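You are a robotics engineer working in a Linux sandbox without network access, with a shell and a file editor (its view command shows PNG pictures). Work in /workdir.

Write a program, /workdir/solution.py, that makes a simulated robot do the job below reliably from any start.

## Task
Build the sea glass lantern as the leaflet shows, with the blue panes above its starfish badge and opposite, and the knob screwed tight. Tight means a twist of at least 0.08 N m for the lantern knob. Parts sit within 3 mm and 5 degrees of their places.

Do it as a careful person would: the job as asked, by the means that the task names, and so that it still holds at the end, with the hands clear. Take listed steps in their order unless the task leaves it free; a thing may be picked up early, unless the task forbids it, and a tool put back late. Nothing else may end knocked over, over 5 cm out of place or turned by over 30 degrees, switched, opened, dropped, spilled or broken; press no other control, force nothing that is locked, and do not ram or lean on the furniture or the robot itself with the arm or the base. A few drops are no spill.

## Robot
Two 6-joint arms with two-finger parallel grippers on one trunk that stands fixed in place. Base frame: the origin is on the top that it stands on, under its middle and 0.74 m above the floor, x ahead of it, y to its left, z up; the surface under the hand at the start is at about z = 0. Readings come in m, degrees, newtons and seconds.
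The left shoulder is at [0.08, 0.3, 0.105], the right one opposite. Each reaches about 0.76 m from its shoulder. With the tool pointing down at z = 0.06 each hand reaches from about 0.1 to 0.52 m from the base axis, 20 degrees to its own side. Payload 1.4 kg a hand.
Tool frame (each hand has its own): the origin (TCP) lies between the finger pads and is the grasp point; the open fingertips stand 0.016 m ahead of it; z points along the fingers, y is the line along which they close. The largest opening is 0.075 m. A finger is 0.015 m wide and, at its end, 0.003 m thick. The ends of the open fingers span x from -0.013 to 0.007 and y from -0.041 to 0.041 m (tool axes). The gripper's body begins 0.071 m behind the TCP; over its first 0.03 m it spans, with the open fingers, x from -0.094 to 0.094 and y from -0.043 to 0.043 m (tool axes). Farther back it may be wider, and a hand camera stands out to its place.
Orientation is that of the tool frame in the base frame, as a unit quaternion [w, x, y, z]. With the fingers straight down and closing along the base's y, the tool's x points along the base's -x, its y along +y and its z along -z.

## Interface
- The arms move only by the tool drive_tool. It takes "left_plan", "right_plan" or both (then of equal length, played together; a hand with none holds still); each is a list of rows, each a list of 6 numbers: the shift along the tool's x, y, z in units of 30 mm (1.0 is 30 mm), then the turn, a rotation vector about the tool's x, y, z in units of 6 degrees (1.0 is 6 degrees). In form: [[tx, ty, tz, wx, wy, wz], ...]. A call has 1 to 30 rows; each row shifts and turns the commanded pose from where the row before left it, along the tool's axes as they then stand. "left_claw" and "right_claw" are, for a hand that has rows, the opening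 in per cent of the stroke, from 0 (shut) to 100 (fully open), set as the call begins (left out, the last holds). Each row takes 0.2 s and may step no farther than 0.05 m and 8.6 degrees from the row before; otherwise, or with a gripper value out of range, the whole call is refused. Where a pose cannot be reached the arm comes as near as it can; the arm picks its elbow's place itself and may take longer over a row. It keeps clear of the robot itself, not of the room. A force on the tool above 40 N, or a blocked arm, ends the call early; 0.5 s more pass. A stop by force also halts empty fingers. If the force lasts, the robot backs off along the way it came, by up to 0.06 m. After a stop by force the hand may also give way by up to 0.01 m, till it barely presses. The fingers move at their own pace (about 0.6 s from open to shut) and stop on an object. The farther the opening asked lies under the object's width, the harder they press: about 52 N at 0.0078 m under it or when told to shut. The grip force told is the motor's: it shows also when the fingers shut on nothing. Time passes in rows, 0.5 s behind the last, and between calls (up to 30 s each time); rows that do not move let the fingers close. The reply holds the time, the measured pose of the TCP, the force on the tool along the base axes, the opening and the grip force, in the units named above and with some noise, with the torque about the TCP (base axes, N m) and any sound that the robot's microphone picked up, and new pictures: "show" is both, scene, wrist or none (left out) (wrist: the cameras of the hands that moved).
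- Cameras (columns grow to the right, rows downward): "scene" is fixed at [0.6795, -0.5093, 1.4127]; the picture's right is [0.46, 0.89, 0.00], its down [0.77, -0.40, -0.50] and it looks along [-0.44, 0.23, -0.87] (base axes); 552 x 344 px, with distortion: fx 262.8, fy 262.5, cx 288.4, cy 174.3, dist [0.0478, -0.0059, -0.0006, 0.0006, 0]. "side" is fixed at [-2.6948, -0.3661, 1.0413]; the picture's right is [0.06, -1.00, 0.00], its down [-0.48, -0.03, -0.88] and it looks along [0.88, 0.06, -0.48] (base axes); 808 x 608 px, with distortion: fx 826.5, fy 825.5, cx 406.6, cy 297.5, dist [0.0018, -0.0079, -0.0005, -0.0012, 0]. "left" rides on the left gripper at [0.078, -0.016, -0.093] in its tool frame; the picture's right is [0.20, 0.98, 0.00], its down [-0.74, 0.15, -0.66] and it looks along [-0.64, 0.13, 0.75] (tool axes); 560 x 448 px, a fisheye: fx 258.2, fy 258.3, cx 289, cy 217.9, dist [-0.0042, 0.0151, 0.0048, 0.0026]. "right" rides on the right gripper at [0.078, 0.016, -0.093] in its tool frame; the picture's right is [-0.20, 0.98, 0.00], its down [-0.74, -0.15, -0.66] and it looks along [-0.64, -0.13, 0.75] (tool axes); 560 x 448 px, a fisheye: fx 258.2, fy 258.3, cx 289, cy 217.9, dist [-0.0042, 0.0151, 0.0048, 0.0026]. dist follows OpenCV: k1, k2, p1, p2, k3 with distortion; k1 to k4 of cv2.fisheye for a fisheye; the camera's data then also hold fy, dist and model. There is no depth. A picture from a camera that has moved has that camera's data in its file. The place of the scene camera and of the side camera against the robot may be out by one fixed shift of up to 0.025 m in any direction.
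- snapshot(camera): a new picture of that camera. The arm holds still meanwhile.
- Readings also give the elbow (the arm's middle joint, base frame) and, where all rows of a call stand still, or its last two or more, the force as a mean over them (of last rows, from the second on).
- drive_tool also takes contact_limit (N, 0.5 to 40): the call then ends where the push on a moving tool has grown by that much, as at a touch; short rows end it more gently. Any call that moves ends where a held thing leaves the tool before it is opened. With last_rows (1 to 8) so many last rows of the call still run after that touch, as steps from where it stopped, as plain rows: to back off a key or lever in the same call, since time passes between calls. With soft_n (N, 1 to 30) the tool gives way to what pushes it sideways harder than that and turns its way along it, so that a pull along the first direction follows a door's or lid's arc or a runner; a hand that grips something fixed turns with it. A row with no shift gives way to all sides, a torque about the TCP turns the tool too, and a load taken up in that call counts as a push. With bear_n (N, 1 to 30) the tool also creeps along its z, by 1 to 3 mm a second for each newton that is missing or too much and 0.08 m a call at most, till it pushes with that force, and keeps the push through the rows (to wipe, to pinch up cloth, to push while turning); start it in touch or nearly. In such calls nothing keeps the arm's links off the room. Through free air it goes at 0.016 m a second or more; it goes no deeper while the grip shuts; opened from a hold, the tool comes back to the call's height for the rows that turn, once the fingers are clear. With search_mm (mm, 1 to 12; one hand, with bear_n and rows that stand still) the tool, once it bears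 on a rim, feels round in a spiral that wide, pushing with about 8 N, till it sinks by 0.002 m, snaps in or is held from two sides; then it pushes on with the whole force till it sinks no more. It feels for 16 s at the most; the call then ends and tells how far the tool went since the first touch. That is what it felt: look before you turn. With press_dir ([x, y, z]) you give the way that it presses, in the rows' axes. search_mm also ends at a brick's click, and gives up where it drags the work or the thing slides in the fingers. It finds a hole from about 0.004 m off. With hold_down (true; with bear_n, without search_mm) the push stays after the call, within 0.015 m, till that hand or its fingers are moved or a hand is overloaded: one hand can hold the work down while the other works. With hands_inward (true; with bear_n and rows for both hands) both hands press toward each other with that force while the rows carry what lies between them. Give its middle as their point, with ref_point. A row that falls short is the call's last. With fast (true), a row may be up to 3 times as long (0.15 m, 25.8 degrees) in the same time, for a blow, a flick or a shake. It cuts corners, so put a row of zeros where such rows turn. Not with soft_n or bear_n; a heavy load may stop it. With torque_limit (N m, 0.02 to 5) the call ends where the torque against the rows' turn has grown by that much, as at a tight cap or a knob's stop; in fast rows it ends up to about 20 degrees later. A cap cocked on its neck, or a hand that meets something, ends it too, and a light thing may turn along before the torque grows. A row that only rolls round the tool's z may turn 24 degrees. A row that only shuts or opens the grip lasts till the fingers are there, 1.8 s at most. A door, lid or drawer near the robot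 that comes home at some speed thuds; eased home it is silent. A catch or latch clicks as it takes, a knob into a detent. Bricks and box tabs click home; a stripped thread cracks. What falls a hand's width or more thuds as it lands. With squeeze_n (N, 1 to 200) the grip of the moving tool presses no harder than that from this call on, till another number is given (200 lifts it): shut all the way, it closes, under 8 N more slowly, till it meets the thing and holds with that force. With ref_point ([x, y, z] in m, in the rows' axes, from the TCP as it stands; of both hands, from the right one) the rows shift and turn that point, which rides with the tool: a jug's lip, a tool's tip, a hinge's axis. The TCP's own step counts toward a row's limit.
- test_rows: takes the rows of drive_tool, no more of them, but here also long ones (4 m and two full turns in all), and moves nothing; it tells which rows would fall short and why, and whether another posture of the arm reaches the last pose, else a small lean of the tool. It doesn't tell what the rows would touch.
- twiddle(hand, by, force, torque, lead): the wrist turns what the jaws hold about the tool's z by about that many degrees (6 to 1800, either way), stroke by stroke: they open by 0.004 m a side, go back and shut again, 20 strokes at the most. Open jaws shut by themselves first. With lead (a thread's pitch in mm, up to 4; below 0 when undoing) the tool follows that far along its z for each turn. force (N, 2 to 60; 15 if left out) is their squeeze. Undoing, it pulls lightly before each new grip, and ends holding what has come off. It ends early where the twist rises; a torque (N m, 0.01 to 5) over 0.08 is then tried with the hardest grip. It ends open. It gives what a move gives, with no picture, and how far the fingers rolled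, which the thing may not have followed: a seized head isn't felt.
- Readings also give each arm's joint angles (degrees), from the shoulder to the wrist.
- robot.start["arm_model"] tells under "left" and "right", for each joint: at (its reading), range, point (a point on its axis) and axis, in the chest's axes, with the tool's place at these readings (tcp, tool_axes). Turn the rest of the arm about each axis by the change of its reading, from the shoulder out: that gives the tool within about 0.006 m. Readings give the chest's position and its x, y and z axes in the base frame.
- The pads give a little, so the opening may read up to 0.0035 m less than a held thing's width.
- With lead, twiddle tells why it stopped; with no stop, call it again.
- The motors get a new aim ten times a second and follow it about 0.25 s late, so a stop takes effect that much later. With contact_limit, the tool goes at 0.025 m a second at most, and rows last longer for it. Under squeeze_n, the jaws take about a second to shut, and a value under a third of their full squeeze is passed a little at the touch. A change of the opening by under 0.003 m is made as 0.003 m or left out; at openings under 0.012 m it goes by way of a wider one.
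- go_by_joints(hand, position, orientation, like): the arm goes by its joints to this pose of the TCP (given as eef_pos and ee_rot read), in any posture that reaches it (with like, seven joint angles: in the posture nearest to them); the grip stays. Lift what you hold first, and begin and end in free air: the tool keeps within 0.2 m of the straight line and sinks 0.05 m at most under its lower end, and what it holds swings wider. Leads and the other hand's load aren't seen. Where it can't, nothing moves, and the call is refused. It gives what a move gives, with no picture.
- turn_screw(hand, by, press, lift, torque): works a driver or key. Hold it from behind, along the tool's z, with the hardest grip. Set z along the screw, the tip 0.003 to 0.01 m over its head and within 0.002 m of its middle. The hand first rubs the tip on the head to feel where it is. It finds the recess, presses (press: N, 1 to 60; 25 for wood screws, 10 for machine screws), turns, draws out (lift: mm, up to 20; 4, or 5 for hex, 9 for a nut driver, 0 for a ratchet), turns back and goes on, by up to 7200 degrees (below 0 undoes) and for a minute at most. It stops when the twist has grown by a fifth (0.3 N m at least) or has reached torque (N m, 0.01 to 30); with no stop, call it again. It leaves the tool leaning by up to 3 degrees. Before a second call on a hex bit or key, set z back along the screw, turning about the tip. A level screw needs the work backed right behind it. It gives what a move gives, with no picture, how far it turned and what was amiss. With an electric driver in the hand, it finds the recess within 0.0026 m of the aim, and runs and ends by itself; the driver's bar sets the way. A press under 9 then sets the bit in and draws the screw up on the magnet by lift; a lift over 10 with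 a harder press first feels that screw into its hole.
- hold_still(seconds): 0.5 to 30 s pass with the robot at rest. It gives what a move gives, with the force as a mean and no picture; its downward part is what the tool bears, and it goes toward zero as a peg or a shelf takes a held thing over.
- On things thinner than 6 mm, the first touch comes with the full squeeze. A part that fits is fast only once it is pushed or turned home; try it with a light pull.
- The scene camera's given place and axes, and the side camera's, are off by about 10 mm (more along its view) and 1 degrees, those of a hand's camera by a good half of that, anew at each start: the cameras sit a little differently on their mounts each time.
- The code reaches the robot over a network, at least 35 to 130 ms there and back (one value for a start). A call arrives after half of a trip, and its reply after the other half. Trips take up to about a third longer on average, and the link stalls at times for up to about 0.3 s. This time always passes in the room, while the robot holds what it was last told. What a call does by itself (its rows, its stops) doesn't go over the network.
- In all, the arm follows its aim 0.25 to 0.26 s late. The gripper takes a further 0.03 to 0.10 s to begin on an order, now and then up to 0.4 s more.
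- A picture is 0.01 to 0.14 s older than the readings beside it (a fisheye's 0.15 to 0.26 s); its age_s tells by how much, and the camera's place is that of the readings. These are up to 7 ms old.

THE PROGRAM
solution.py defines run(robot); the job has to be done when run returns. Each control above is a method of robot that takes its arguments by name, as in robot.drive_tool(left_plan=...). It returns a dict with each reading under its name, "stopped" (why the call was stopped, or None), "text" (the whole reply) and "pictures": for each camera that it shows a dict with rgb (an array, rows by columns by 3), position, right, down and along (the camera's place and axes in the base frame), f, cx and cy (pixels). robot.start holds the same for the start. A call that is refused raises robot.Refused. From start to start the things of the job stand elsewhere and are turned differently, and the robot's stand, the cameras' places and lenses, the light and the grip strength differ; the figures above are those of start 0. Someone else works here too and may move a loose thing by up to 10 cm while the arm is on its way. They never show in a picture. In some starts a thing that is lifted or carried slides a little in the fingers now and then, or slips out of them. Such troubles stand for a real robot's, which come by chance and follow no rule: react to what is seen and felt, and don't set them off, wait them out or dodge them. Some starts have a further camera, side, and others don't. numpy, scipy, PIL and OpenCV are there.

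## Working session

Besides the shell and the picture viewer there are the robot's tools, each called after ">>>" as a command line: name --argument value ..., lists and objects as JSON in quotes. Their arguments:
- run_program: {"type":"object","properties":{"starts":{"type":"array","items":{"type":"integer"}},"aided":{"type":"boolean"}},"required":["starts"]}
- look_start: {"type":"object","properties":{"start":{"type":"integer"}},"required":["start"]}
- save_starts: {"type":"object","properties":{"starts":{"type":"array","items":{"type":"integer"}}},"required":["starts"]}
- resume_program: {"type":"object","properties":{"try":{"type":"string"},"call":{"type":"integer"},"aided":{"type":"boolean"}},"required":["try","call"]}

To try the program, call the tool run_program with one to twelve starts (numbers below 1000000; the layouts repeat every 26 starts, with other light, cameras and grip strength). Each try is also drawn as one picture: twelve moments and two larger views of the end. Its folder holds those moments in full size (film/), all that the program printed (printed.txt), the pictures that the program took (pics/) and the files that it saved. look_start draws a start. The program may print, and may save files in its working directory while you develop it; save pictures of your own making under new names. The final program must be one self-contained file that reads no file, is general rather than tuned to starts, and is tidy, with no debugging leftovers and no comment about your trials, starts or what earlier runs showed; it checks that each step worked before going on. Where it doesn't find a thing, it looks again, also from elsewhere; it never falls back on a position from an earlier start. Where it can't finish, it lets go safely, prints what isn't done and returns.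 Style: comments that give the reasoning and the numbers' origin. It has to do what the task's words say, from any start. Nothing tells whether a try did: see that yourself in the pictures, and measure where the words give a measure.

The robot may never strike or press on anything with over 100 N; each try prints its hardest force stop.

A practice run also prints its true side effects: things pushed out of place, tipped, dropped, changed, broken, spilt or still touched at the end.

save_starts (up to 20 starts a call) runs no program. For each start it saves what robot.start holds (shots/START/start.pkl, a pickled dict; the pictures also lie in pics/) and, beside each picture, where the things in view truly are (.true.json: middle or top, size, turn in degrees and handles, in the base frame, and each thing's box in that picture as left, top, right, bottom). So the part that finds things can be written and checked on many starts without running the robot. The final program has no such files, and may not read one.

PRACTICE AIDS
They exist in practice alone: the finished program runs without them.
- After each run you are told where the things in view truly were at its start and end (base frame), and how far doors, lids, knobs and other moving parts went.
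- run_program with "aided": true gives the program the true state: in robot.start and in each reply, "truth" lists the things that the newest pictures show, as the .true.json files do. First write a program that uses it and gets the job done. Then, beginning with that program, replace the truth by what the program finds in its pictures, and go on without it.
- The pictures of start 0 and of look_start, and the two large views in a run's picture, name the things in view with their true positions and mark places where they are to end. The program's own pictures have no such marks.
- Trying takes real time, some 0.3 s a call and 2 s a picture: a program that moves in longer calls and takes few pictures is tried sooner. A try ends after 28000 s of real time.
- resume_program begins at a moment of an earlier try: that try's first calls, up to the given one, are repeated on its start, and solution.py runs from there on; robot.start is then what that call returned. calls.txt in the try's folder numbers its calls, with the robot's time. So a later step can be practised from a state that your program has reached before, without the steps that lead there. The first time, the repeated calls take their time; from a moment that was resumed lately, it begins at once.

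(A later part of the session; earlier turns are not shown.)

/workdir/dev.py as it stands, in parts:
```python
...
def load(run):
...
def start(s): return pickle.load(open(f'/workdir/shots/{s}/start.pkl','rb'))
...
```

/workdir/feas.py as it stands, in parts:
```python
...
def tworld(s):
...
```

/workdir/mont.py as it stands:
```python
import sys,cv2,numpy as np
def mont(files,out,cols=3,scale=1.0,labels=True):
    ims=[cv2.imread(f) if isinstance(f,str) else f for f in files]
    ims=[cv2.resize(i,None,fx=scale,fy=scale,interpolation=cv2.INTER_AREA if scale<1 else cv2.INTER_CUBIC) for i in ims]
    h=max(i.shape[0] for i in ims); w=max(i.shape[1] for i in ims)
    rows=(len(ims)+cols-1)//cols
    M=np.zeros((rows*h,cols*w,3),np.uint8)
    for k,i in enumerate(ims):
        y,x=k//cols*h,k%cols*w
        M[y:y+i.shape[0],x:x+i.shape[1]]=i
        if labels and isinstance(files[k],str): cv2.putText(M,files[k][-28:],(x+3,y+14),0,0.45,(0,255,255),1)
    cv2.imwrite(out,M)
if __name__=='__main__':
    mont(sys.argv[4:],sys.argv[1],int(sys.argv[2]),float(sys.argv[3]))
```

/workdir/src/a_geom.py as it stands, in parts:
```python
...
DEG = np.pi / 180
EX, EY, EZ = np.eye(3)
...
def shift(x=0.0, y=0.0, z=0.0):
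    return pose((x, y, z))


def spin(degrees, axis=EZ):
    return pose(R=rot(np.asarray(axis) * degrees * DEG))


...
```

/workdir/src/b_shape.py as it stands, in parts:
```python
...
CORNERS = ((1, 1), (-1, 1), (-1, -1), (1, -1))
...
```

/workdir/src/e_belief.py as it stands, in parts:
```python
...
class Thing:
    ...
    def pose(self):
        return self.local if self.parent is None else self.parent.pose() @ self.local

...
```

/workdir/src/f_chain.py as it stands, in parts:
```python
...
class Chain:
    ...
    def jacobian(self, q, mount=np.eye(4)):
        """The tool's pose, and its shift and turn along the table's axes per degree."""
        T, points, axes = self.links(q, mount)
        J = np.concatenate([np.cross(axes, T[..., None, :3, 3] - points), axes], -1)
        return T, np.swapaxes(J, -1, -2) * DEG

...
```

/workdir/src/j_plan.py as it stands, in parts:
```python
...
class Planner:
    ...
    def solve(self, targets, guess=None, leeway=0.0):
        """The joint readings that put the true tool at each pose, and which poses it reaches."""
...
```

```bash
cd /workdir && cat runs/009_start1/log.txt | cut -c1-220 | sed -n '20,140p'; ls v | head -80
```

```text
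  seed [ 0.49 -0.01  0.  ] tilt 1 colour 0.40 match 0.97 worth 4.53
  seed [ 0.62  0.14 -0.  ] tilt 1 colour 0.37 match 0.78 worth 1.77
  seed [0.75 0.26 0.01] tilt 1 colour 0.36 match 0.73 worth 1.43
  seed [0.69 0.22 0.01] tilt 1 colour 0.34 match 0.73 worth 1.42
  seed [0.7  0.36 0.  ] tilt 1 colour 0.32 match 0.70 worth 1.15
  seed [0.69 0.17 0.  ] tilt 0 colour 0.32 match 0.69 worth 1.16
  seed [ 0.58 -0.27  0.  ] tilt 0 colour 0.37 match 0.83 worth 6.73
  seed [ 0.54 -0.26  0.01] tilt 14 colour 0.20 match 0.46 worth 0.89
  seed [ 0.63 -0.29 -0.01] tilt 2 colour 0.13 match 0.48 worth 0.68
  seed [ 0.56 -0.3   0.01] tilt 2 colour 0.12 match 0.46 worth 0.51
  seed [0.33 0.   0.  ] tilt 1 colour 0.37 match 0.97 worth 7.72
  seed [0.39 0.07 0.  ] tilt 3 colour 0.14 match 0.47 worth 0.49
  seed [ 0.27 -0.06 -0.  ] tilt 1 colour 0.11 match 0.53 worth 0.65
  seed [ 0.37 -0.06  0.  ] tilt 2 colour 0.11 match 0.42 worth 0.36
  seed [ 0.34 -0.1  -0.  ] tilt 17 colour 0.11 match 0.42 worth 0.26
  seed [ 0.28  0.08 -0.  ] tilt 2 colour 0.10 match 0.45 worth 0.32
  seed [ 0.25  0.01 -0.  ] tilt 1 colour 0.32 match 0.88 worth 5.30
  seed [0.29 0.06 0.  ] tilt 2 colour 0.22 match 0.64 worth 1.77
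  seed [ 0.19 -0.04 -0.  ] tilt 1 colour 0.18 match 0.54 worth 1.00
  seed [ 0.18  0.1  -0.  ] tilt 3 colour 0.15 match 0.55 worth 0.86
  seed [ 0.56 -0.32  0.  ] tilt 1 colour 0.12 match 0.46 worth 0.71
  seed [ 0.59 -0.4   0.  ] tilt 1 colour 0.12 match 0.48 worth 0.82
  seed [ 0.58 -0.33  0.  ] tilt 2 colour 0.29 match 0.94 worth 9.70
  seed [ 0.71 -0.47 -0.  ] tilt 1 colour 0.19 match 0.87 worth 5.67
  seed [ 0.63 -0.29 -0.  ] tilt 2 colour 0.17 match 0.71 worth 3.51
  seed [ 0.64 -0.43 -0.  ] tilt 1 colour 0.12 match 0.62 worth 1.74
  seed [ 0.26 -0.    0.01] tilt 3 colour 0.12 match 0.42 worth 0.60
  seed [ 0.77 -0.43 -0.01] tilt 2 colour 0.12 match 0.68 worth 2.32
  seed [ 0.21 -0.07  0.03] tilt 177 colour 0.39 match 0.97 worth 2.96
  seed [ 0.21 -0.07  0.01] tilt 2 colour 0.37 match 0.98 worth 3.83
  seed [ 0.2  -0.08  0.03] tilt 91 colour 0.32 match 0.69 worth 1.37
  seed [ 0.21 -0.08  0.03] tilt 89 colour 0.31 match 0.70 worth 1.37
  seed [ 0.21 -0.08  0.03] tilt 89 colour 0.31 match 0.65 worth 1.44
  seed [ 0.19 -0.07  0.03] tilt 90 colour 0.30 match 0.69 worth 1.31
  seed [ 0.26 -0.12  0.01] tilt 1 colour 0.46 match 0.99 worth 4.53
  seed [ 0.25 -0.11  0.01] tilt 64 colour 0.28 match 0.66 worth 1.29
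  seed [ 0.26 -0.1   0.02] tilt 78 colour 0.28 match 0.79 worth 1.80
  seed [ 0.29 -0.11  0.01] tilt 67 colour 0.28 match 0.70 worth 1.63
  seed [ 0.25 -0.13  0.03] tilt 90 colour 0.27 match 0.65 worth 1.26
  seed [ 0.5  -0.33  0.01] tilt 1 colour 0.37 match 0.86 worth 6.08
  seed [ 0.52 -0.33  0.03] tilt 91 colour 0.30 match 0.80 worth 4.40
  seed [ 0.48 -0.33  0.03] tilt 93 colour 0.23 match 0.83 worth 3.26
  seed [ 0.5  -0.34  0.04] tilt 146 colour 0.21 match 0.80 worth 2.98
  seed [ 0.02 -0.05  0.02] tilt 94 colour 0.20 match 0.45 worth 0.30
  seed [ 0.05 -0.02  0.01] tilt 91 colour 0.17 match 0.42 worth 0.21
blueness [0.01 0.98 0.01 0.99]
choose post cost 5.0 tilt 38 let go 0.0 pickable 28
  #8 t38 rows 13 right_c=56.0 F [-7.  2. -3.] w 41.6/0 dq [ 0.  -0.1 -0.1  0.8 -0.8 -0.7] 
   L7  board 0.86(3.2) post 0.99 post 0.95 post 0.98 post 0.94
  #9 t39 rows 6  F [-2.  1.  0.] w 41.6/0 dq [-0.  -0.4  0.3  0.2 -0.5  0.5] 
   L8  board 0.82 post 0.98 post 0.93 post 0.96 post 0.97
  #10 t41 rows 4  F [-3.  1.  0.] w 41.6/0 dq [ 0.  -0.3  0.   0.7  0.5  0.6] 
grip miss [-1.04 -0.34 -1.34  0.16 -0.25  0.19]
  #11 t43 rows 6 right_c=0 squeeze=40 F [-2.  1.  1.] w 17.4/36 dq [ 0.1  0.1 -0.5  0.7  0.5  0.7] 
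  #12 t45 rows 7  F [-6.  2. -2.] w 17.4/36 dq [ 0.  -0.3  0.2 -0.4  0.4  0.5] 
   L9  board 0.89 post 0.98 post 0.92 post 0.90 post 0.97
in hand [-1.16 -0.57 -0.76 -0.18  0.14 -0.11] opening 0.0174
  #13 t51 rows 23  F [4. 1. 2.] w 17.4/36 dq [-0.2  0.3 -0.4  0.7  0.5  0.5] 
   L10  base 0.97(2.5) leafl 0.96(2.0) roof 0.90 frame 0.98 board 0.75 pane 0.95 pane 1.00 board 0.98 post 0.98 post 1.00 post 0.99
   miss [-0.3 -3.6 44.6 -0.3  0.1 -0.6] sd [0.4 0.3 0.3 0.1 0.3 0.6]
  #14 t52 rows 0 sync=1 F [-1.  0.  1.] w 17.4/36 dq [-0.   0.1 -0.   0.   0.1 -0. ] 
  #15 t53 rows 4  F [3. 0. 1.] w 17.4/36 dq [-0.   0.   0.   0.6  0.8  0.1] 
  #16 t55 rows 7  F [ 1. -1.  2.] w 17.4/36 dq [-0.  -0.2 -0.   0.6  0.7  0.3] 
   L11  base 0.96 leafl 0.96(3.6) roof 0.86 frame 0.98 board 0.79 pane 1.00 pane 1.00 board 1.00 post 0.99 post 0.94 post 0.98
   miss [-0.8 -0.9 20.6 -0.1  0.  -0.2] sd [0.3 0.2 0.3 0.1 0.3 0.5]
  #17 t58 rows 9  F [1. 0. 8.] w 17.4/36 dq [-0.  -0.5 -0.3 -2.2 -0.3  0.3] 
   L12  base 0.79(1.9) leafl 0.95(1.5) roof 0.81 frame 0.98 board 0.76 pane 1.00 board 0.92 post 0.99(21.3) post 1.00
   miss [-2.2 -0.1 18.4  0.   7.5  0.5] sd [0.9 0.8 0.8 0.5 0.9 1. ]
HOP [-0.8 -0.9 20.6] [-0.1  0.  -0.2] -> [-2.2 -0.1 18.4] [0.  7.5 0.5] [1. 0. 8.]
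  #18 t60 rows 9  F [3. 1. 2.] w 17.4/36 dq [ 0.1  0.2 -0.3  0.9  0.7 -0.6] 
  #19 t61 rows 2  F [-4. -1. -1.] w 17.4/35 dq [ 0.1 -0.1  0.1  0.9  0.5 -0.5] 
  #20 t63 rows 6  F [1. 1. 2.] w 17.4/36 dq [ 0.  -0.3  0.1  0.5  0.6 -0.4] 
   L13  base 0.89(1.1) leafl 0.94(1.2) roof 0.84 frame 0.96 board 0.74 pane 1.00 board 0.93 post 0.98(1.4) post 1.00
   miss [-0.3  0.3 18.8  0.   0.2 -0. ] sd [0.4 0.3 0.3 0.2 0.7 0.7]
  #21 t65 rows 8  F [-1.  0.  2.] w 17.4/36 dq [ 0.  -0.1 -0.2  1.2  0.6 -0.4] 
   L14  base 0.85 leafl 0.96(1.1) roof 0.82 frame 1.00 board 0.79 pane 1.00 board 0.89 post 0.99 post 1.00
   miss [-0.7 -0.   6.5  0.1  0.5 -0.1] sd [0.4 0.2 0.2 0.2 0.5 0.5]
HOP [-0.3  0.3 18.8] [ 0.   0.2 -0. ] -> [-0.7 -0.   6.5] [ 0.1  0.5 -0.1] [-1.  0.  2.]
  #22 t67 rows 6  F [ 1. -0. -2.] w 17.4/36 dq [ 0.1  0.1  0.3 -0.5  0.6 -0.3] 
  #23 t68 rows 2  F [3. 1. 2.] w 17.4/36 dq [-0.2  0.1  0.1 -0.4 -0.7 -0.6] 
  #24 t70 rows 6  F [-0. -1.  1.] w 17.4/36 dq [-0.1 -0.1 -0.1  0.7 -0.8 -0.5] 
   L15  base 0.88(1.4) leafl 0.96 roof 0.83 frame 1.00 board 0.74 pane 1.00 board 0.94 post 0.98 post 0.99
   miss [-0.7  2.8 19.4  0.1  0.2 -0.4] sd [0.3 0.2 0.2 0.1 0.5 0.5]
  #25 t72 rows 8  F [-1. -1.  8.] w 17.4/36 dq [-0.  -0.5 -0.3 -2.  -0.9  0.4] 
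   L16  base 0.91(1.4) leafl 0.98 roof 0.87 frame 1.00 board 0.92 pane 1.00 board 0.89 post 0.98(13.2) post 1.00
   miss [ 2.9  1.7 19.9 -0.1  3.5 -0.6] sd [0.7 0.6 0.6 0.4 1.3 0.9]
HOP [-0.7  2.8 19.4] [ 0.1  0.2 -0.4] -> [ 2.9  1.7 19.9] [-0.1  3.5 -0.6] [-1. -1.  8.]
  #26 t74 rows 4  F [3. 2. 1.] w 17.4/36 dq [0.  0.1 0.  0.7 0.7 0.5] 
  #27 t75 rows 2  F [-0.  0. -2.] w 17.4/36 dq [ 0.2 -0.1  0.3 -0.4  1.   0.6] 
  #28 t77 rows 7  F [-0.  0.  3.] w 17.4/36 dq [ 0.2 -0.2 -0.1  0.6  0.7  0.6] 
   L17  base 0.92 leafl 0.94 roof 0.88 frame 0.99 board 0.92 pane 1.00 board 0.93 post 0.98 post 1.00
   miss [-3.2 -1.6 19.4 -0.2  0.3  0.1] sd [0.4 0.2 0.2 0.2 0.9 0.6]
  #29 t79 rows 8  F [-1. -0.  6.] w 17.4/37 dq [ 0.  -0.4 -0.4 -1.4 -0.3 -0.2] 
   L18  base 0.88 leafl 0.95 roof 0.88 frame 1.00 board 0.87 pane 1.00 board 1.00 post 0.98(16.0) post 0.99
   miss [-5.6 -1.  18.8 -0.2  5.9  0.5] sd [1.2 0.7 0.7 0.5 1.6 0.9]
HOP [-3.2 -1.6 19.4] [-0.2  0.3  0.1] -> [-5.6 -1.  18.8] [-0.2  5.9  0.5] [-1. -0.  6.]
  #30 t81 rows 7  F [3. 2. 1.] w 17.4/36 dq [ 0.2  0.  -0.   0.8  1.  -0.6] 
  #31 t82 rows 2  F [-3. -0. -1.] w 17.4/36 dq [ 0.3 -0.2  0.4  0.8  1.  -0.5] 
  #32 t84 rows 6  F [-2. -0.  0.] w 17.4/36 dq [ 0.1 -0.1  0.2  0.3  0.6 -0.4] 
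   L19  base 0.92(1.1) leafl 0.91(1.2) roof 0.79 frame 0.98 board 0.83 pane 1.00 post 0.96 post 1.00
   miss [-0.2 -0.9 17.5 -0.1  0.3 -0. ] sd [1.1 0.3 0.4 0.3 1.3 0.6]
  #33 t86 rows 7  F [-0.  0.  2.] w 17.4/36 dq [ 0.3 -0.2 -0.1  0.8  0.6 -0.3] 
   L20  base 0.87 leafl 0.92(1.2) roof 0.77 frame 1.00 board 0.76 pane 1.00 post 0.95 post 0.95
   miss [-0.1  0.   7.7  0.1 -0.1  0. ] sd [1.  0.2 0.3 0.2 1.1 0.5]
HOP [-0.2 -0.9 17.5] [-0.1  0.3 -0. ] -> [-0.1  0.   7.7] [ 0.1 -0.1  0. ] [-0.  0.  2.]
  #34 t88 rows 6  F [ 1.  0. -3.] w 17.4/36 dq [ 0.1  0.3  0.4 -0.9  0.3  0.1] 
  #35 t89 rows 2  F [-3. -2. -2.] w 17.4/36 dq [ 0.  -0.2  0.4 -0.5 -0.3  0.6] 
  #36 t91 rows 7  F [-0. -0.  2.] w 17.4/36 dq [ 0.2  0.  -0.1  0.5 -0.   0.5] 
   L21  base 0.93 leafl 0.89 roof 0.80 frame 0.98 board 0.96 pane 1.00 post 0.99 post 0.98
   miss [ 2.5 -0.7 19.2 -0.1  0.  -0.2] sd [0.9 0.2 0.3 0.2 1.  0.4]
  #37 t93 rows 8  F [-2. -1.  6.] w 17.4/36 dq [ 0.3 -0.2 -0.4 -1.8 -0.2  0.5] 
   L22  base 0.92(1.3) leafl 0.92 roof 0.85 frame 1.00 pane 1.00 post 0.89 post 0.98
   miss [14.4 -3.4 19.1 -1.1 -2.8  0.5] sd [0.9 0.2 0.2 0.2 0.9 0.4]
HOP [ 2.5 -0.7 19.2] [-0.1  0.  -0.2] -> [14.4 -3.4 19.1] [-1.1 -2.8  0.5] [-2. -1.  6.]
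  #38 t95 rows 4  F [-0.  0. -3.] w 17.4/36 dq [-0.   0.2  0.5 -1.  -0.7  0.3] 
  #39 t96 rows 2  F [3. 0. 1.] w 17.4/36 dq [ 0.1  0.1  0.1 -0.8 -0.2 -0.7] 
  #40 t98 rows 6  F [-1. -0.  3.] w 17.4/36 dq [ 0.1 -0.  -0.1  0.   0.6 -0.4] 
   L23  base 0.91 leafl 0.91 roof 0.80 frame 1.00 board 0.91 pane 1.00 post 0.88 post 0.99
   miss [ 0.2  1.3 18.7 -0.   0.1 -0.1] sd [0.8 0.2 0.2 0.2 0.8 0.3]
  #41 t100 rows 8  F [-1. -0.  6.] w 17.4/36 dq [ 0.1 -0.2 -0.2 -1.9  0.   0. ] 
   L24  base 0.90(1.3) leafl 0.91 roof 0.86 frame 0.97 pane 1.00 post 1.00(14.6) post 0.98
a.png
b.png
b0.png
b10.png
b11.png
b16.png
b18.png
b19.png
b20.png
b21.png
b22.png
b25.png
b3.png
b4.png
o1
o2
```

View /workdir/start0/pics/000_scene.png

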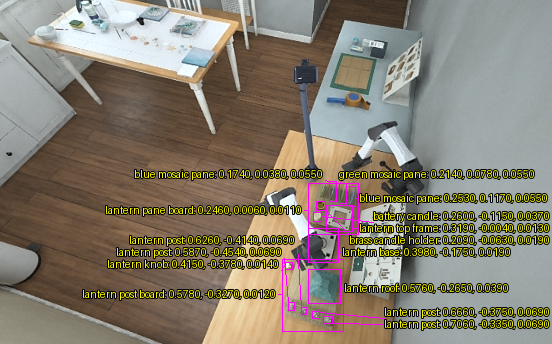

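```bash
cd /workdir && python mont.py v/a.png 2 0.7 runs/009_start1/L002.jpg runs/009_start1/L008.jpg runs/009_start1/L011.jpg runs/009_start1/L012.jpg; cat runs/009_start1/calls.txt | head -20; python - <<'E'
import pickle
s=pickle.load(open('shots/1/start.pkl','rb'))
print(s.keys())
print(s['arm_model'])
E
cat shots/1/pics/*scene.true.json | head -c 3000
```

```text
1 1.4 s drive_tool
2 3.3 s drive_tool
3 5.9 s drive_tool
4 8.5 s drive_tool
5 11.3 s drive_tool
6 13.5 s drive_tool
7 15.8 s drive_tool
8 37.5 s drive_tool
9 39.4 s drive_tool
10 40.9 s drive_tool
11 43.4 s drive_tool
12 45.4 s drive_tool
13 50.8 s drive_tool
14 51.7 s go_by_joints
15 53.1 s drive_tool
16 55.1 s drive_tool
17 57.6 s drive_tool
18 60.1 s drive_tool
19 61.1 s drive_tool
20 62.9 s drive_tool
dict_keys(['stopped', 'text', 'time', 'left_eef_pos', 'left_ee_rot', 'left_ft_force', 'left_torque', 'left_grip_width', 'left_gripper_force', 'left_joint angles', 'left_elbow', 'right_eef_pos', 'right_ee_rot', 'right_ft_force', 'right_torque', 'right_grip_width', 'right_gripper_force', 'right_joint angles', 'right_elbow', 'chest position', 'chest axes', 'pictures', 'arm_model'])
{'left': {'at': [0.33, 4.09, 0.0, 98.21, 77.36, 89.4, 0.87], 'range': [[-148.0, 173.0], [-88.0, 118.0], [0.0, 0.0], [2.0, 175.0], [-88.0, 88.0], [2.0, 178.0], [-118.0, 118.0]], 'point': [[0.06, 0.3, -0.0409], [0.08, 0.2999, 0.0], [0.08, 0.2999, 0.0], [0.0988, 0.2997, 0.2634], [0.351, 0.2983, 0.2698], [0.3909, 0.2981, 0.196], [0.3516, 0.2979, 0.1605]], 'axis': [[0.0, 0.0, -1.0], [0.0058, 1.0, 0.0], [0.0, 0.0, 0.0], [0.0058, 1.0, 0.0], [0.0058, 1.0, 0.0], [1.0, -0.0058, 0.006], [-0.0059, 0.0105, 0.9999]], 'slides': [False, False, False, False, False, False, False], 'tcp': [0.3084, 0.2961, 0.0293], 'tool_axes': [[-0.9999, -0.0093, -0.0058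], [-0.0093, 0.9999, -0.0106], [0.0059, -0.0105, -0.9999]]}, 'right': {'at': [0.25, 24.89, 0.0, 72.76, 81.95, 89.48, 0.82], 'range': [[-148.0, 173.0], [-88.0, 118.0], [0.0, 0.0], [2.0, 175.0], [-88.0, 88.0], [2.0, 178.0], [-118.0, 118.0]], 'point': [[0.06, -0.3, -0.0409], [0.08, -0.2999, 0.0], [0.08, -0.2999, 0.0], [0.1911, -0.2994, 0.2395], [0.4419, -0.2983, 0.2663], [0.4819, -0.2981, 0.1926], [0.4427, -0.298, 0.1571]], 'axis': [[0.0, 0.0, 1.0], [-0.0044, 1.0, 0.0], [0.0, 0.0, 0.0], [-0.0044, 1.0, 0.0], [-0.0044, 1.0, 0.0], [-1.0, -0.0044, -0.0069], [0.0069, 0.0092, -0.9999]], 'slides': [False, False, False, False, False, False, False], 'tcp': [0.3996, -0.2964, 0.0258], 'tool_axes': [[-0.9999, 0.0099, -0.0068], [0.0098, 0.9999, 0.0092], [0.0069, 0.0092, -0.9999]]}}
{"time_s": 0.0, "things": [{"name": "lantern post", "centre": [0.587, -0.454, 0.069], "size": [0.018, 0.018, 0.122], "yaw": -45.0, "tilt": 0, "foot_top_z": [0.008, 0.131], "box": [236, 271, 246, 283]}, {"name": "lantern post", "centre": [0.626, -0.414, 0.069], "size": [0.018, 0.018, 0.122], "yaw": -45.0, "tilt": 0, "foot_top_z": [0.008, 0.131], "box": [244, 283, 252, 293]}, {"name": "lantern post", "centre": [0.666, -0.375, 0.069], "size": [0.018, 0.018, 0.122], "yaw": -45.0, "tilt": 0, "foot_top_z": [0.008, 0.131], "box": [252, 294, 259, 304]}, {"name": "lantern post", "centre": [0.706, -0.335, 0.069], "size": [0.018, 0.018, 0.122], "yaw": -45.0, "tilt": 0, "foot_top_z": [0.008, 0.131], "box": [259, 306, 267, 315]}, {"name": "blue mosaic pane", "centre": [0.255, 0.122, 0.055], "size": [0.085, 0.004, 0.094], "yaw": -44.0, "tilt": 0, "foot_top_z": [0.008, 0.102], "box": [356, 214, 373, 231]}, {"name": "green mosaic pane", "centre": [0.138, 0.001, 0.055], "size": [0.085, 0.004, 0.094], "yaw": -44.0, "tilt": 0,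 "foot_top_z": [0.008, 0.102], "box": [333, 192, 347, 209]}, {"name": "green mosaic pane", "centre": [0.216, 0.081, 0.055], "size": [0.085, 0.004, 0.094], "yaw": -44.0, "tilt": 0, "foot_top_z": [0.008, 0.102], "box": [349, 206, 364, 224]}, {"name": "blue mosaic pane", "centre": [0.177, 0.041, 0.055], "size": [0.085, 0.004, 0.094], "yaw": -44.0, "tilt": 0, "foot_top_z": [0.008, 0.102], "box": [341, 198, 355, 216]}, {"name": "brass candle holder", "centre": [0.213, -0.059, 0.019], "size": [0.05, 0.05, 0.022], "yaw": -44.0, "tilt": 0, "foot_top_z": [0.008, 0.03], "box": [324, 210, 334, 219]}, {"name": "battery candle", "centre": [0.265, -0.11, 0.037], "size": [0.038, 0.038, 0.058], "yaw": -44.0, "tilt": 0, "foot_top_z": [0.008, 0.066], "box": [315, 217, 323, 227]}, {"name": "lantern top frame", "centre": [0.322, 0.002, 0.013], "size": [0.12, 0.12, 0.01], "yaw": -44.0, "tilt": 0, "foot_top_z": [0.008, 0.018], "box": [323, 220, 356, 252]}, {"name": "lantern roof", "centre": [0.576, -0.265, 0.039], "size": [0.128, 0.128, 0.061], "yaw": -45.0, "tilt": 0, "foot_top_z": [0.008, 0.069], "box": [264, 261, 303, 303]}, {"name": "lantern knob", "centre": [0.5, -0.325, 0.024], "size": [0.028, 0.028, 0.031], "yaw": -1.0, "tilt": 0, "foot_top_z": [0.008, 0.039], "box": [270, 260, 275, 266]}, {"name": "lantern base", "centre": [0.398, -0.175, 0.019], "size": [0.15, 0.15, 0.038], "yaw": -45.0, "tilt": 0, "foot_top_z": [0.0, 0.038], "box": [292, 227, 326, 268]}, {"name": "lantern post board", "centre": [0.578, -0.327, 0.012], "size": [0.26, 0.24, 0.024], "yaw": -45.0, "tilt": 0, "foot_top_z": [0.0, 0.024], "box": [233, 249, 308, 326]}, {"name": "lantern pane board", "centre": [0.249, 0.01, 0.011], "size": [0.26, 0.24, 0.022], "yaw": -44.0, "tilt": 0, "foot_top_z": [0.0, 0.022], "box": [309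, 195, 374, 256]}]}
```

View /workdir/v/a.png

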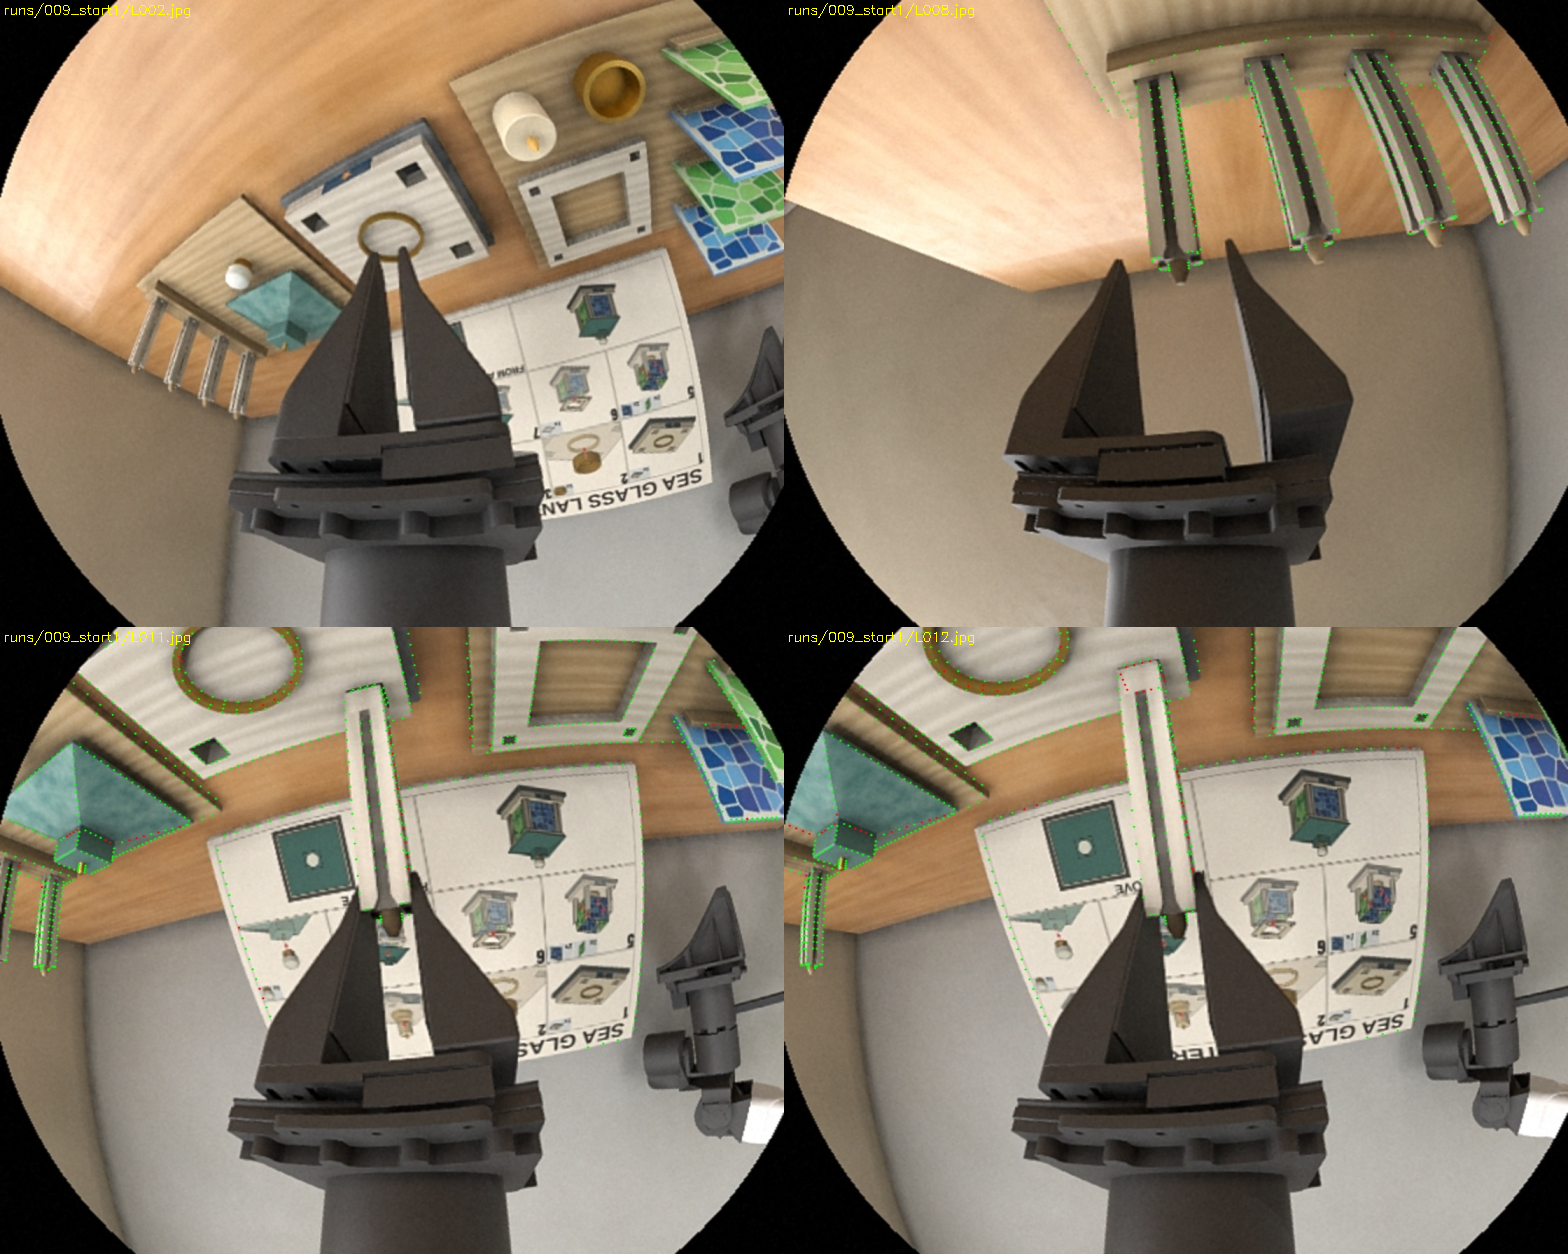

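```bash
cd /workdir && cat feas.py | head -50; cat t4.py; cat dev.py | head -40; python -c "import mujoco" 2>&1
```

```text
from dev import *
SHP={'lantern base':base_shape(),'lantern post board':board_shape(POST_RACKS),'lantern pane board':board_shape(PANE_RACKS),'lantern post':post_shape(),'blue mosaic pane':pane_shape('blue'),'green mosaic pane':pane_shape('green'),'lantern top frame':frame_shape(),'lantern roof':roof_shape(),'brass candle holder':holder_shape(),'battery candle':candle_shape(),'lantern knob':knob_shape()}
def tworld(s):
    st=start(s);w=World(st)
    seen=[]
    for t in truth(s):
        if t['name'] not in SHP or any(n==t['name'] and np.linalg.norm(np.subtract(c,t['centre']))<.01 for n,c in seen): continue
        seen.append((t['name'],t['centre']))
        sh=SHP[t['name']];T=sh.resting(t['yaw'],t['tilt']);T=shift(*t['centre'][:2],0 if not sh.loose else t['centre'][2]-apply(T,sh.middle)[2])@T
        w.add(t['name'],sh,None,T,spread(1,1))
    w.add('leaflet',leaflet_shape(),None,shift(0.5,-0.09-0.07*(s%26 in(4,22)),0)@spin(-45),spread(1,1))
    return w,Planner(w,st)
def grip(az,tilt,point,side=0): return shift(*point)@spin(az)@spin(side,EX)@spin(180-tilt,EY)
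if __name__=='__main__':
  for s in (1,4):
    w,pl=tworld(s)
    base=[t for t in w.things if t.name=='lantern base'][0];B=base.pose()
    print('layout',s,'left',reading_pose(start(s),'left')[:3,3])
    tilts=np.arange(-60,75,7.5)
    print(' '*28+''.join('%5.0f'%t for t in tilts))
    def row(n,Ts,ign,op=0.02):
        q,ok=pl.solve(np.array(Ts));c=pl.clearance(q,op,pl.obstacles(ign))
        print('%-28s'%n+''.join(('%3.0f%s '%(min(x,99),'x' if y<0.002 else ' ')) if o else '  .  ' for o,x,y in zip(ok,pl.spare(q),c)))
    for t in w.things:
        if 'pane' in t.name and 'board' not in t.name:
            for az in (0,180):
                row('pane %.2f %.2f az%d'%(*t.pose()[:2,3],az-45),[t.pose()@grip(az,x,(0,0,0.084)) for x in tilts],[t])
    for k in range(4):
        for az in (0,180):
          for up in (0.1,):
            T=B@spin(90*k)@shift(0,-0.048,0.032+up)
            row('slot%d az%d up%.1f'%(k,wrap(heading(T[:3,0])+az),up),[T@grip(az,x,(0,0,0.084)) for x in tilts],[])
    for t in w.things:
        if t.name=='lantern post':
            for az in (0,90):
                row('post %.2f %.2f az%d'%(*t.pose()[:2,3],az-45),[shift(z=0.0)@t.pose()@grip(az,x,(0,0,0.1)) for x in tilts],[t],0.036)
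    for az in (-45,-15,15,45,75): row('knob az%d'%az,[grip(az,x,(*B[:2,3],0.205)) for x in tilts],[])
from feas import *
import dev
class K: pass
for s in (1,4):
    w,pl=tworld(s)
    j=Job.__new__(Job);j.world=w;j.planner=pl;j.kit=k=K()
    by=lambda n:[t for t in w.things if t.name.endswith(n)]
    k.base=by('base')[0];k.holder=by('holder')[0];k.candle=by('candle')[0];k.frame=by('frame')[0];k.roof=by('roof')[0];k.knob=by('knob')[0];k.posts=by('post');k.panes=by('pane')
    q0=[w.tool.q]
    def mount(thing,handling,seats,floor=(0.,)):
        t0=time.time()
        try:
            turn,hold,seat,let_go,used=j.choose(thing,handling,seats,floor)
            thing.turn(turn);t1=time.time()
            qa=j.aside(thing.pose()@hold,handling.open,.045)[1]
            r=pl.path(q0[0],qa,handling.open,None,.02);t2=time.time()
            qb=pl.solve((shift(z=handling.lift)@thing.pose()@hold)[None])[0][0]
            qc=pl.solve((k.base.pose()@shift(z=handling.entry+.01)@seat@hold)[None])[0][0]
            thing.parent=w.hand;r2=pl.path(qb,qc,handling.width,(thing.shape,inv(hold)),.02);t3=time.time()
            thing.parent=k.base;thing.local=seat
            q0[0]=j.aside(shift(z=let_go)@thing.pose()@hold,handling.open,.045)[1]
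            print('   paths',r and len(r),r2 and len(r2),'t %.1f %.1f %.1f'%(t1-t0,t2-t1,t3-t2),qb.round(),qc.round())
        except Trouble as e: print('  ',e);thing.parent=k.base;thing.local=seats[0]
    j.mount=mount;j.build()
import pickle,glob,os,json,sys,time
for f in sorted(glob.glob('/workdir/src/[a-y]_*.py')): exec(compile(open(f).read(),f,'exec'))
from mont import mont
np.set_printoptions(precision=3,suppress=True,linewidth=190)
def load(run):
    log=pickle.load(open(f'{run}/log.pkl','rb'))
    files={c:sorted(glob.glob(f'{run}/pics/*_{c}.png'))[1:] for c in('left','right')}
    out=[];k={'left':0,'right':0}
    for l in log:
        for c,p in l['pics'].items():
            if c in k:
                f=files[c][k[c]];k[c]+=1
                out.append(dict(file=f,hand=c,meta={**p,'rgb':cv2.imread(f)[...,::-1]},l=l))
    return out
def start(s): return pickle.load(open(f'/workdir/shots/{s}/start.pkl','rb'))
def truth(s):
    th={}
    for k in (s%26,s%26+26):
      for f in glob.glob(f'/workdir/shots/{k}/pics/*.true.json'):
        for t in json.load(open(f))['things']: th[(t['name'],tuple(t['centre']))]=t
    th=list(th.values());names={t['name'] for t in th};dy=-0.07*(s%26 in(4,22))
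    def add(n,c,y=-45): 
        if n not in names: th.append(dict(name=n,centre=c,yaw=y,tilt=0))
    add('lantern base',[0.398,-0.175+dy,0.019]);add('brass candle holder',[0.209,-0.063+dy,0.019])
    for n,k,x in(('lantern post board','lantern post',.096),('lantern pane board','mosaic pane',-.0745)):
        P=[t for t in th if t['name'].endswith(k)];c=np.mean([t['centre'] for t in P],0);y=P[0]['yaw']
        add(n,list(c-x*np.array([np.cos(y*DEG),np.sin(y*DEG),0])),y)
    return th
def draw(pic,outs,scale=2):
    im=cv2.resize(pic.rgb[...,::-1].astype('u1'),None,fx=scale,fy=scale,interpolation=cv2.INTER_CUBIC)
    for o in outs:
        ms=getattr(o,'misses',None);o=getattr(o,'outline',o)
        if not hasattr(o,'pixels'): continue
        for k,p in enumerate(o.pixels):
            col=(0,0,255) if ms is None or not abs(ms[k])<1 else (0,255,0)
            cv2.circle(im,tuple(((p+0.5)*scale*16-8).astype(int)),16,col,-1,cv2.LINE_AA,4)
    return im
def debug(*a): print(*a)
def debug_call(*a): pass
def debug_look(*a): pass
```

```bash
cd /workdir && cat > t5.py <<'E'
from feas import *
w,pl=tworld(1)
base=[t for t in w.things if t.name=='lantern base'][0];B=base.pose()
KP=np.array([80,80,80,10,10,10.])
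for x,y in CORNERS:
  for tilt in (38,65):
    for az in (0,90):
        S=B@shift(x*.048,y*.048,.032)@spin(az)
        T=S@spin(180-tilt,EY);T[2,3]+=0.108
        q,ok=pl.solve(T[None]);q=q[0]
        if not ok[0]: continue
        Tt,J=w.chain.jacobian(q);J=J/DEG
        r=S[:3,3]-Tt[:3,3]
        Jf=S[:3,:3].T@(J[:3]+np.cross(J[3:].T,r).T);Jr=S[:3,:3].T@J[3:]
        C=Jf/KP@Jf.T*1e3
        print((x,y),tilt,az,q.round(),'mm/N',C[np.triu_indices(3)].round(1),'eig',np.linalg.eigvalsh(C).round(1),'deg/Nz',(Jr/KP@Jf.T)[:,2].round(3)/DEG,'fric N',(np.abs(np.linalg.pinv(np.vstack([Jf,Jr]).T)[:3])@(KP*np.array([.15,.3,.3,.7,.65,.6])*DEG)).round(1))
E
python t5.py
```

```text
(1, 1) 38 0 [ 26.  24.  74.  67. 126.  66.] mm/N [ 9.1  0.5  2.5 14.1  2.1  3.6] eig [ 2.4  9.7 14.7] deg/Nz [ 0.573 -0.573 -0.115] fric N [1.9 5.  2.6]
(1, 1) 38 90 [ 12.  12.  93.  42.  71. -27.] mm/N [10.6 -1.9  4.6 11.6 -2.   4.6] eig [ 2.   9.6 15.1] deg/Nz [-0.458 -0.974  0.115] fric N [3.4 3.1 2.1]
(1, 1) 65 0 [ 35.  19.  93.  48. 153.  67.] mm/N [ 6.1 -0.9  3.  12.5  1.9  4.7] eig [ 1.9  8.4 13. ] deg/Nz [ 0.63  -0.802 -0.229] fric N [2.6 4.4 2.1]
(1, 1) 65 90 [  6.  -2. 124.  -1.  55. -19.] mm/N [ 5.8 -1.6  5.2 11.  -3.1  6.9] eig [ 1.1  8.  14.7] deg/Nz [-0.859 -1.261  0.229] fric N [3.2 3.2 2.3]
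(-1, 1) 38 0 [ 40.  22.  76.  77. 128.  83.] mm/N [ 8.9 -0.1  1.9 14.2  1.6  3. ] eig [ 2.2  9.4 14.4] deg/Nz [ 0.458 -0.458 -0.   ] fric N [1.5 4.6 2.6]
(-1, 1) 38 90 [ 27.   2. 105.  37.  79. -15.] mm/N [11.5 -1.5  5.2 10.1 -1.3  4.5] eig [ 1.7  9.4 15. ] deg/Nz [-0.286 -1.089  0.057] fric N [3.4 2.3 2.1]
(-1, 1) 65 0 [ 49.  26.  82.  82. 155. 101.] mm/N [ 6.4 -0.4  2.7 12.   1.   3.9] eig [ 2.   8.2 12.1] deg/Nz [ 0.344 -0.688  0.115] fric N [3.9 4.3 2.1]
(-1, 1) 65 90 [ 22. -14. 135.  -5.  69. -10.] mm/N [ 6.9 -1.5  6.4  9.3 -2.2  7.5] eig [ 0.8  8.1 14.8] deg/Nz [-0.573 -1.547  0.115] fric N [3.5 2.6 2.4]
(-1, -1) 38 0 [ 38.   0. 103.  71. 128.  81.] mm/N [ 8.1  0.2  2.  14.3  1.6  2.3] eig [ 1.5  8.6 14.6] deg/Nz [ 0.401 -0.458 -0.057] fric N [1.9 3.4 2.2]
(-1, -1) 38 90 [ 19. -18. 121.  42.  74. -21.] mm/N [10.8 -2.1  4.8 10.  -1.6  3.7] eig [ 1.2  8.5 14.7] deg/Nz [-0.344 -0.974  0.057] fric N [3.3 2.9 2.2]
(-1, -1) 65 0 [ 51.   6. 108.  79. 154. 104.] mm/N [ 5.6 -0.3  2.7 12.2  0.9  3.1] eig [ 1.3  7.3 12.3] deg/Nz [ 0.229 -0.688  0.172] fric N [4.5 3.3 2.1]
(-1, -1) 65 90 [ 10. -36. 147.   9.  59. -16.] mm/N [ 5.6 -1.9  5.3  9.6 -2.8  6.3] eig [ 0.6  7.  13.9] deg/Nz [-0.745 -1.261  0.172] fric N [3.9 3.7 2.4]
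(1, -1) 38 0 [ 20.   3. 101.  58. 124.  59.] mm/N [ 8.5  1.3  2.7 13.9  2.3  3. ] eig [ 1.7  8.9 14.9] deg/Nz [ 0.516 -0.63  -0.115] fric N [2.2 3.8 2.1]
(1, -1) 38 90 [  2.  -4. 109.  45.  65. -36.] mm/N [ 9.6 -2.3  4.  12.1 -2.3  3.6] eig [ 1.5  8.8 15. ] deg/Nz [-0.516 -0.859  0.115] fric N [3.  3.4 2.1]
(1, -1) 65 0 [ 32.  -3. 118.  38. 152.  61.] mm/N [ 5.1 -0.5  3.  12.6  2.1  4. ] eig [ 1.2  7.4 13.1] deg/Nz [ 0.63  -0.745 -0.286] fric N [3.  3.9 2.2]
(1, -1) 65 90 [ -8. -17. 135.  10.  43. -30.] mm/N [ 4.6 -1.3  4.  11.8 -3.2  5.3] eig [ 0.8  6.9 13.9] deg/Nz [-0.917 -0.974  0.286] fric N [3.1 3.8 2.4]
```

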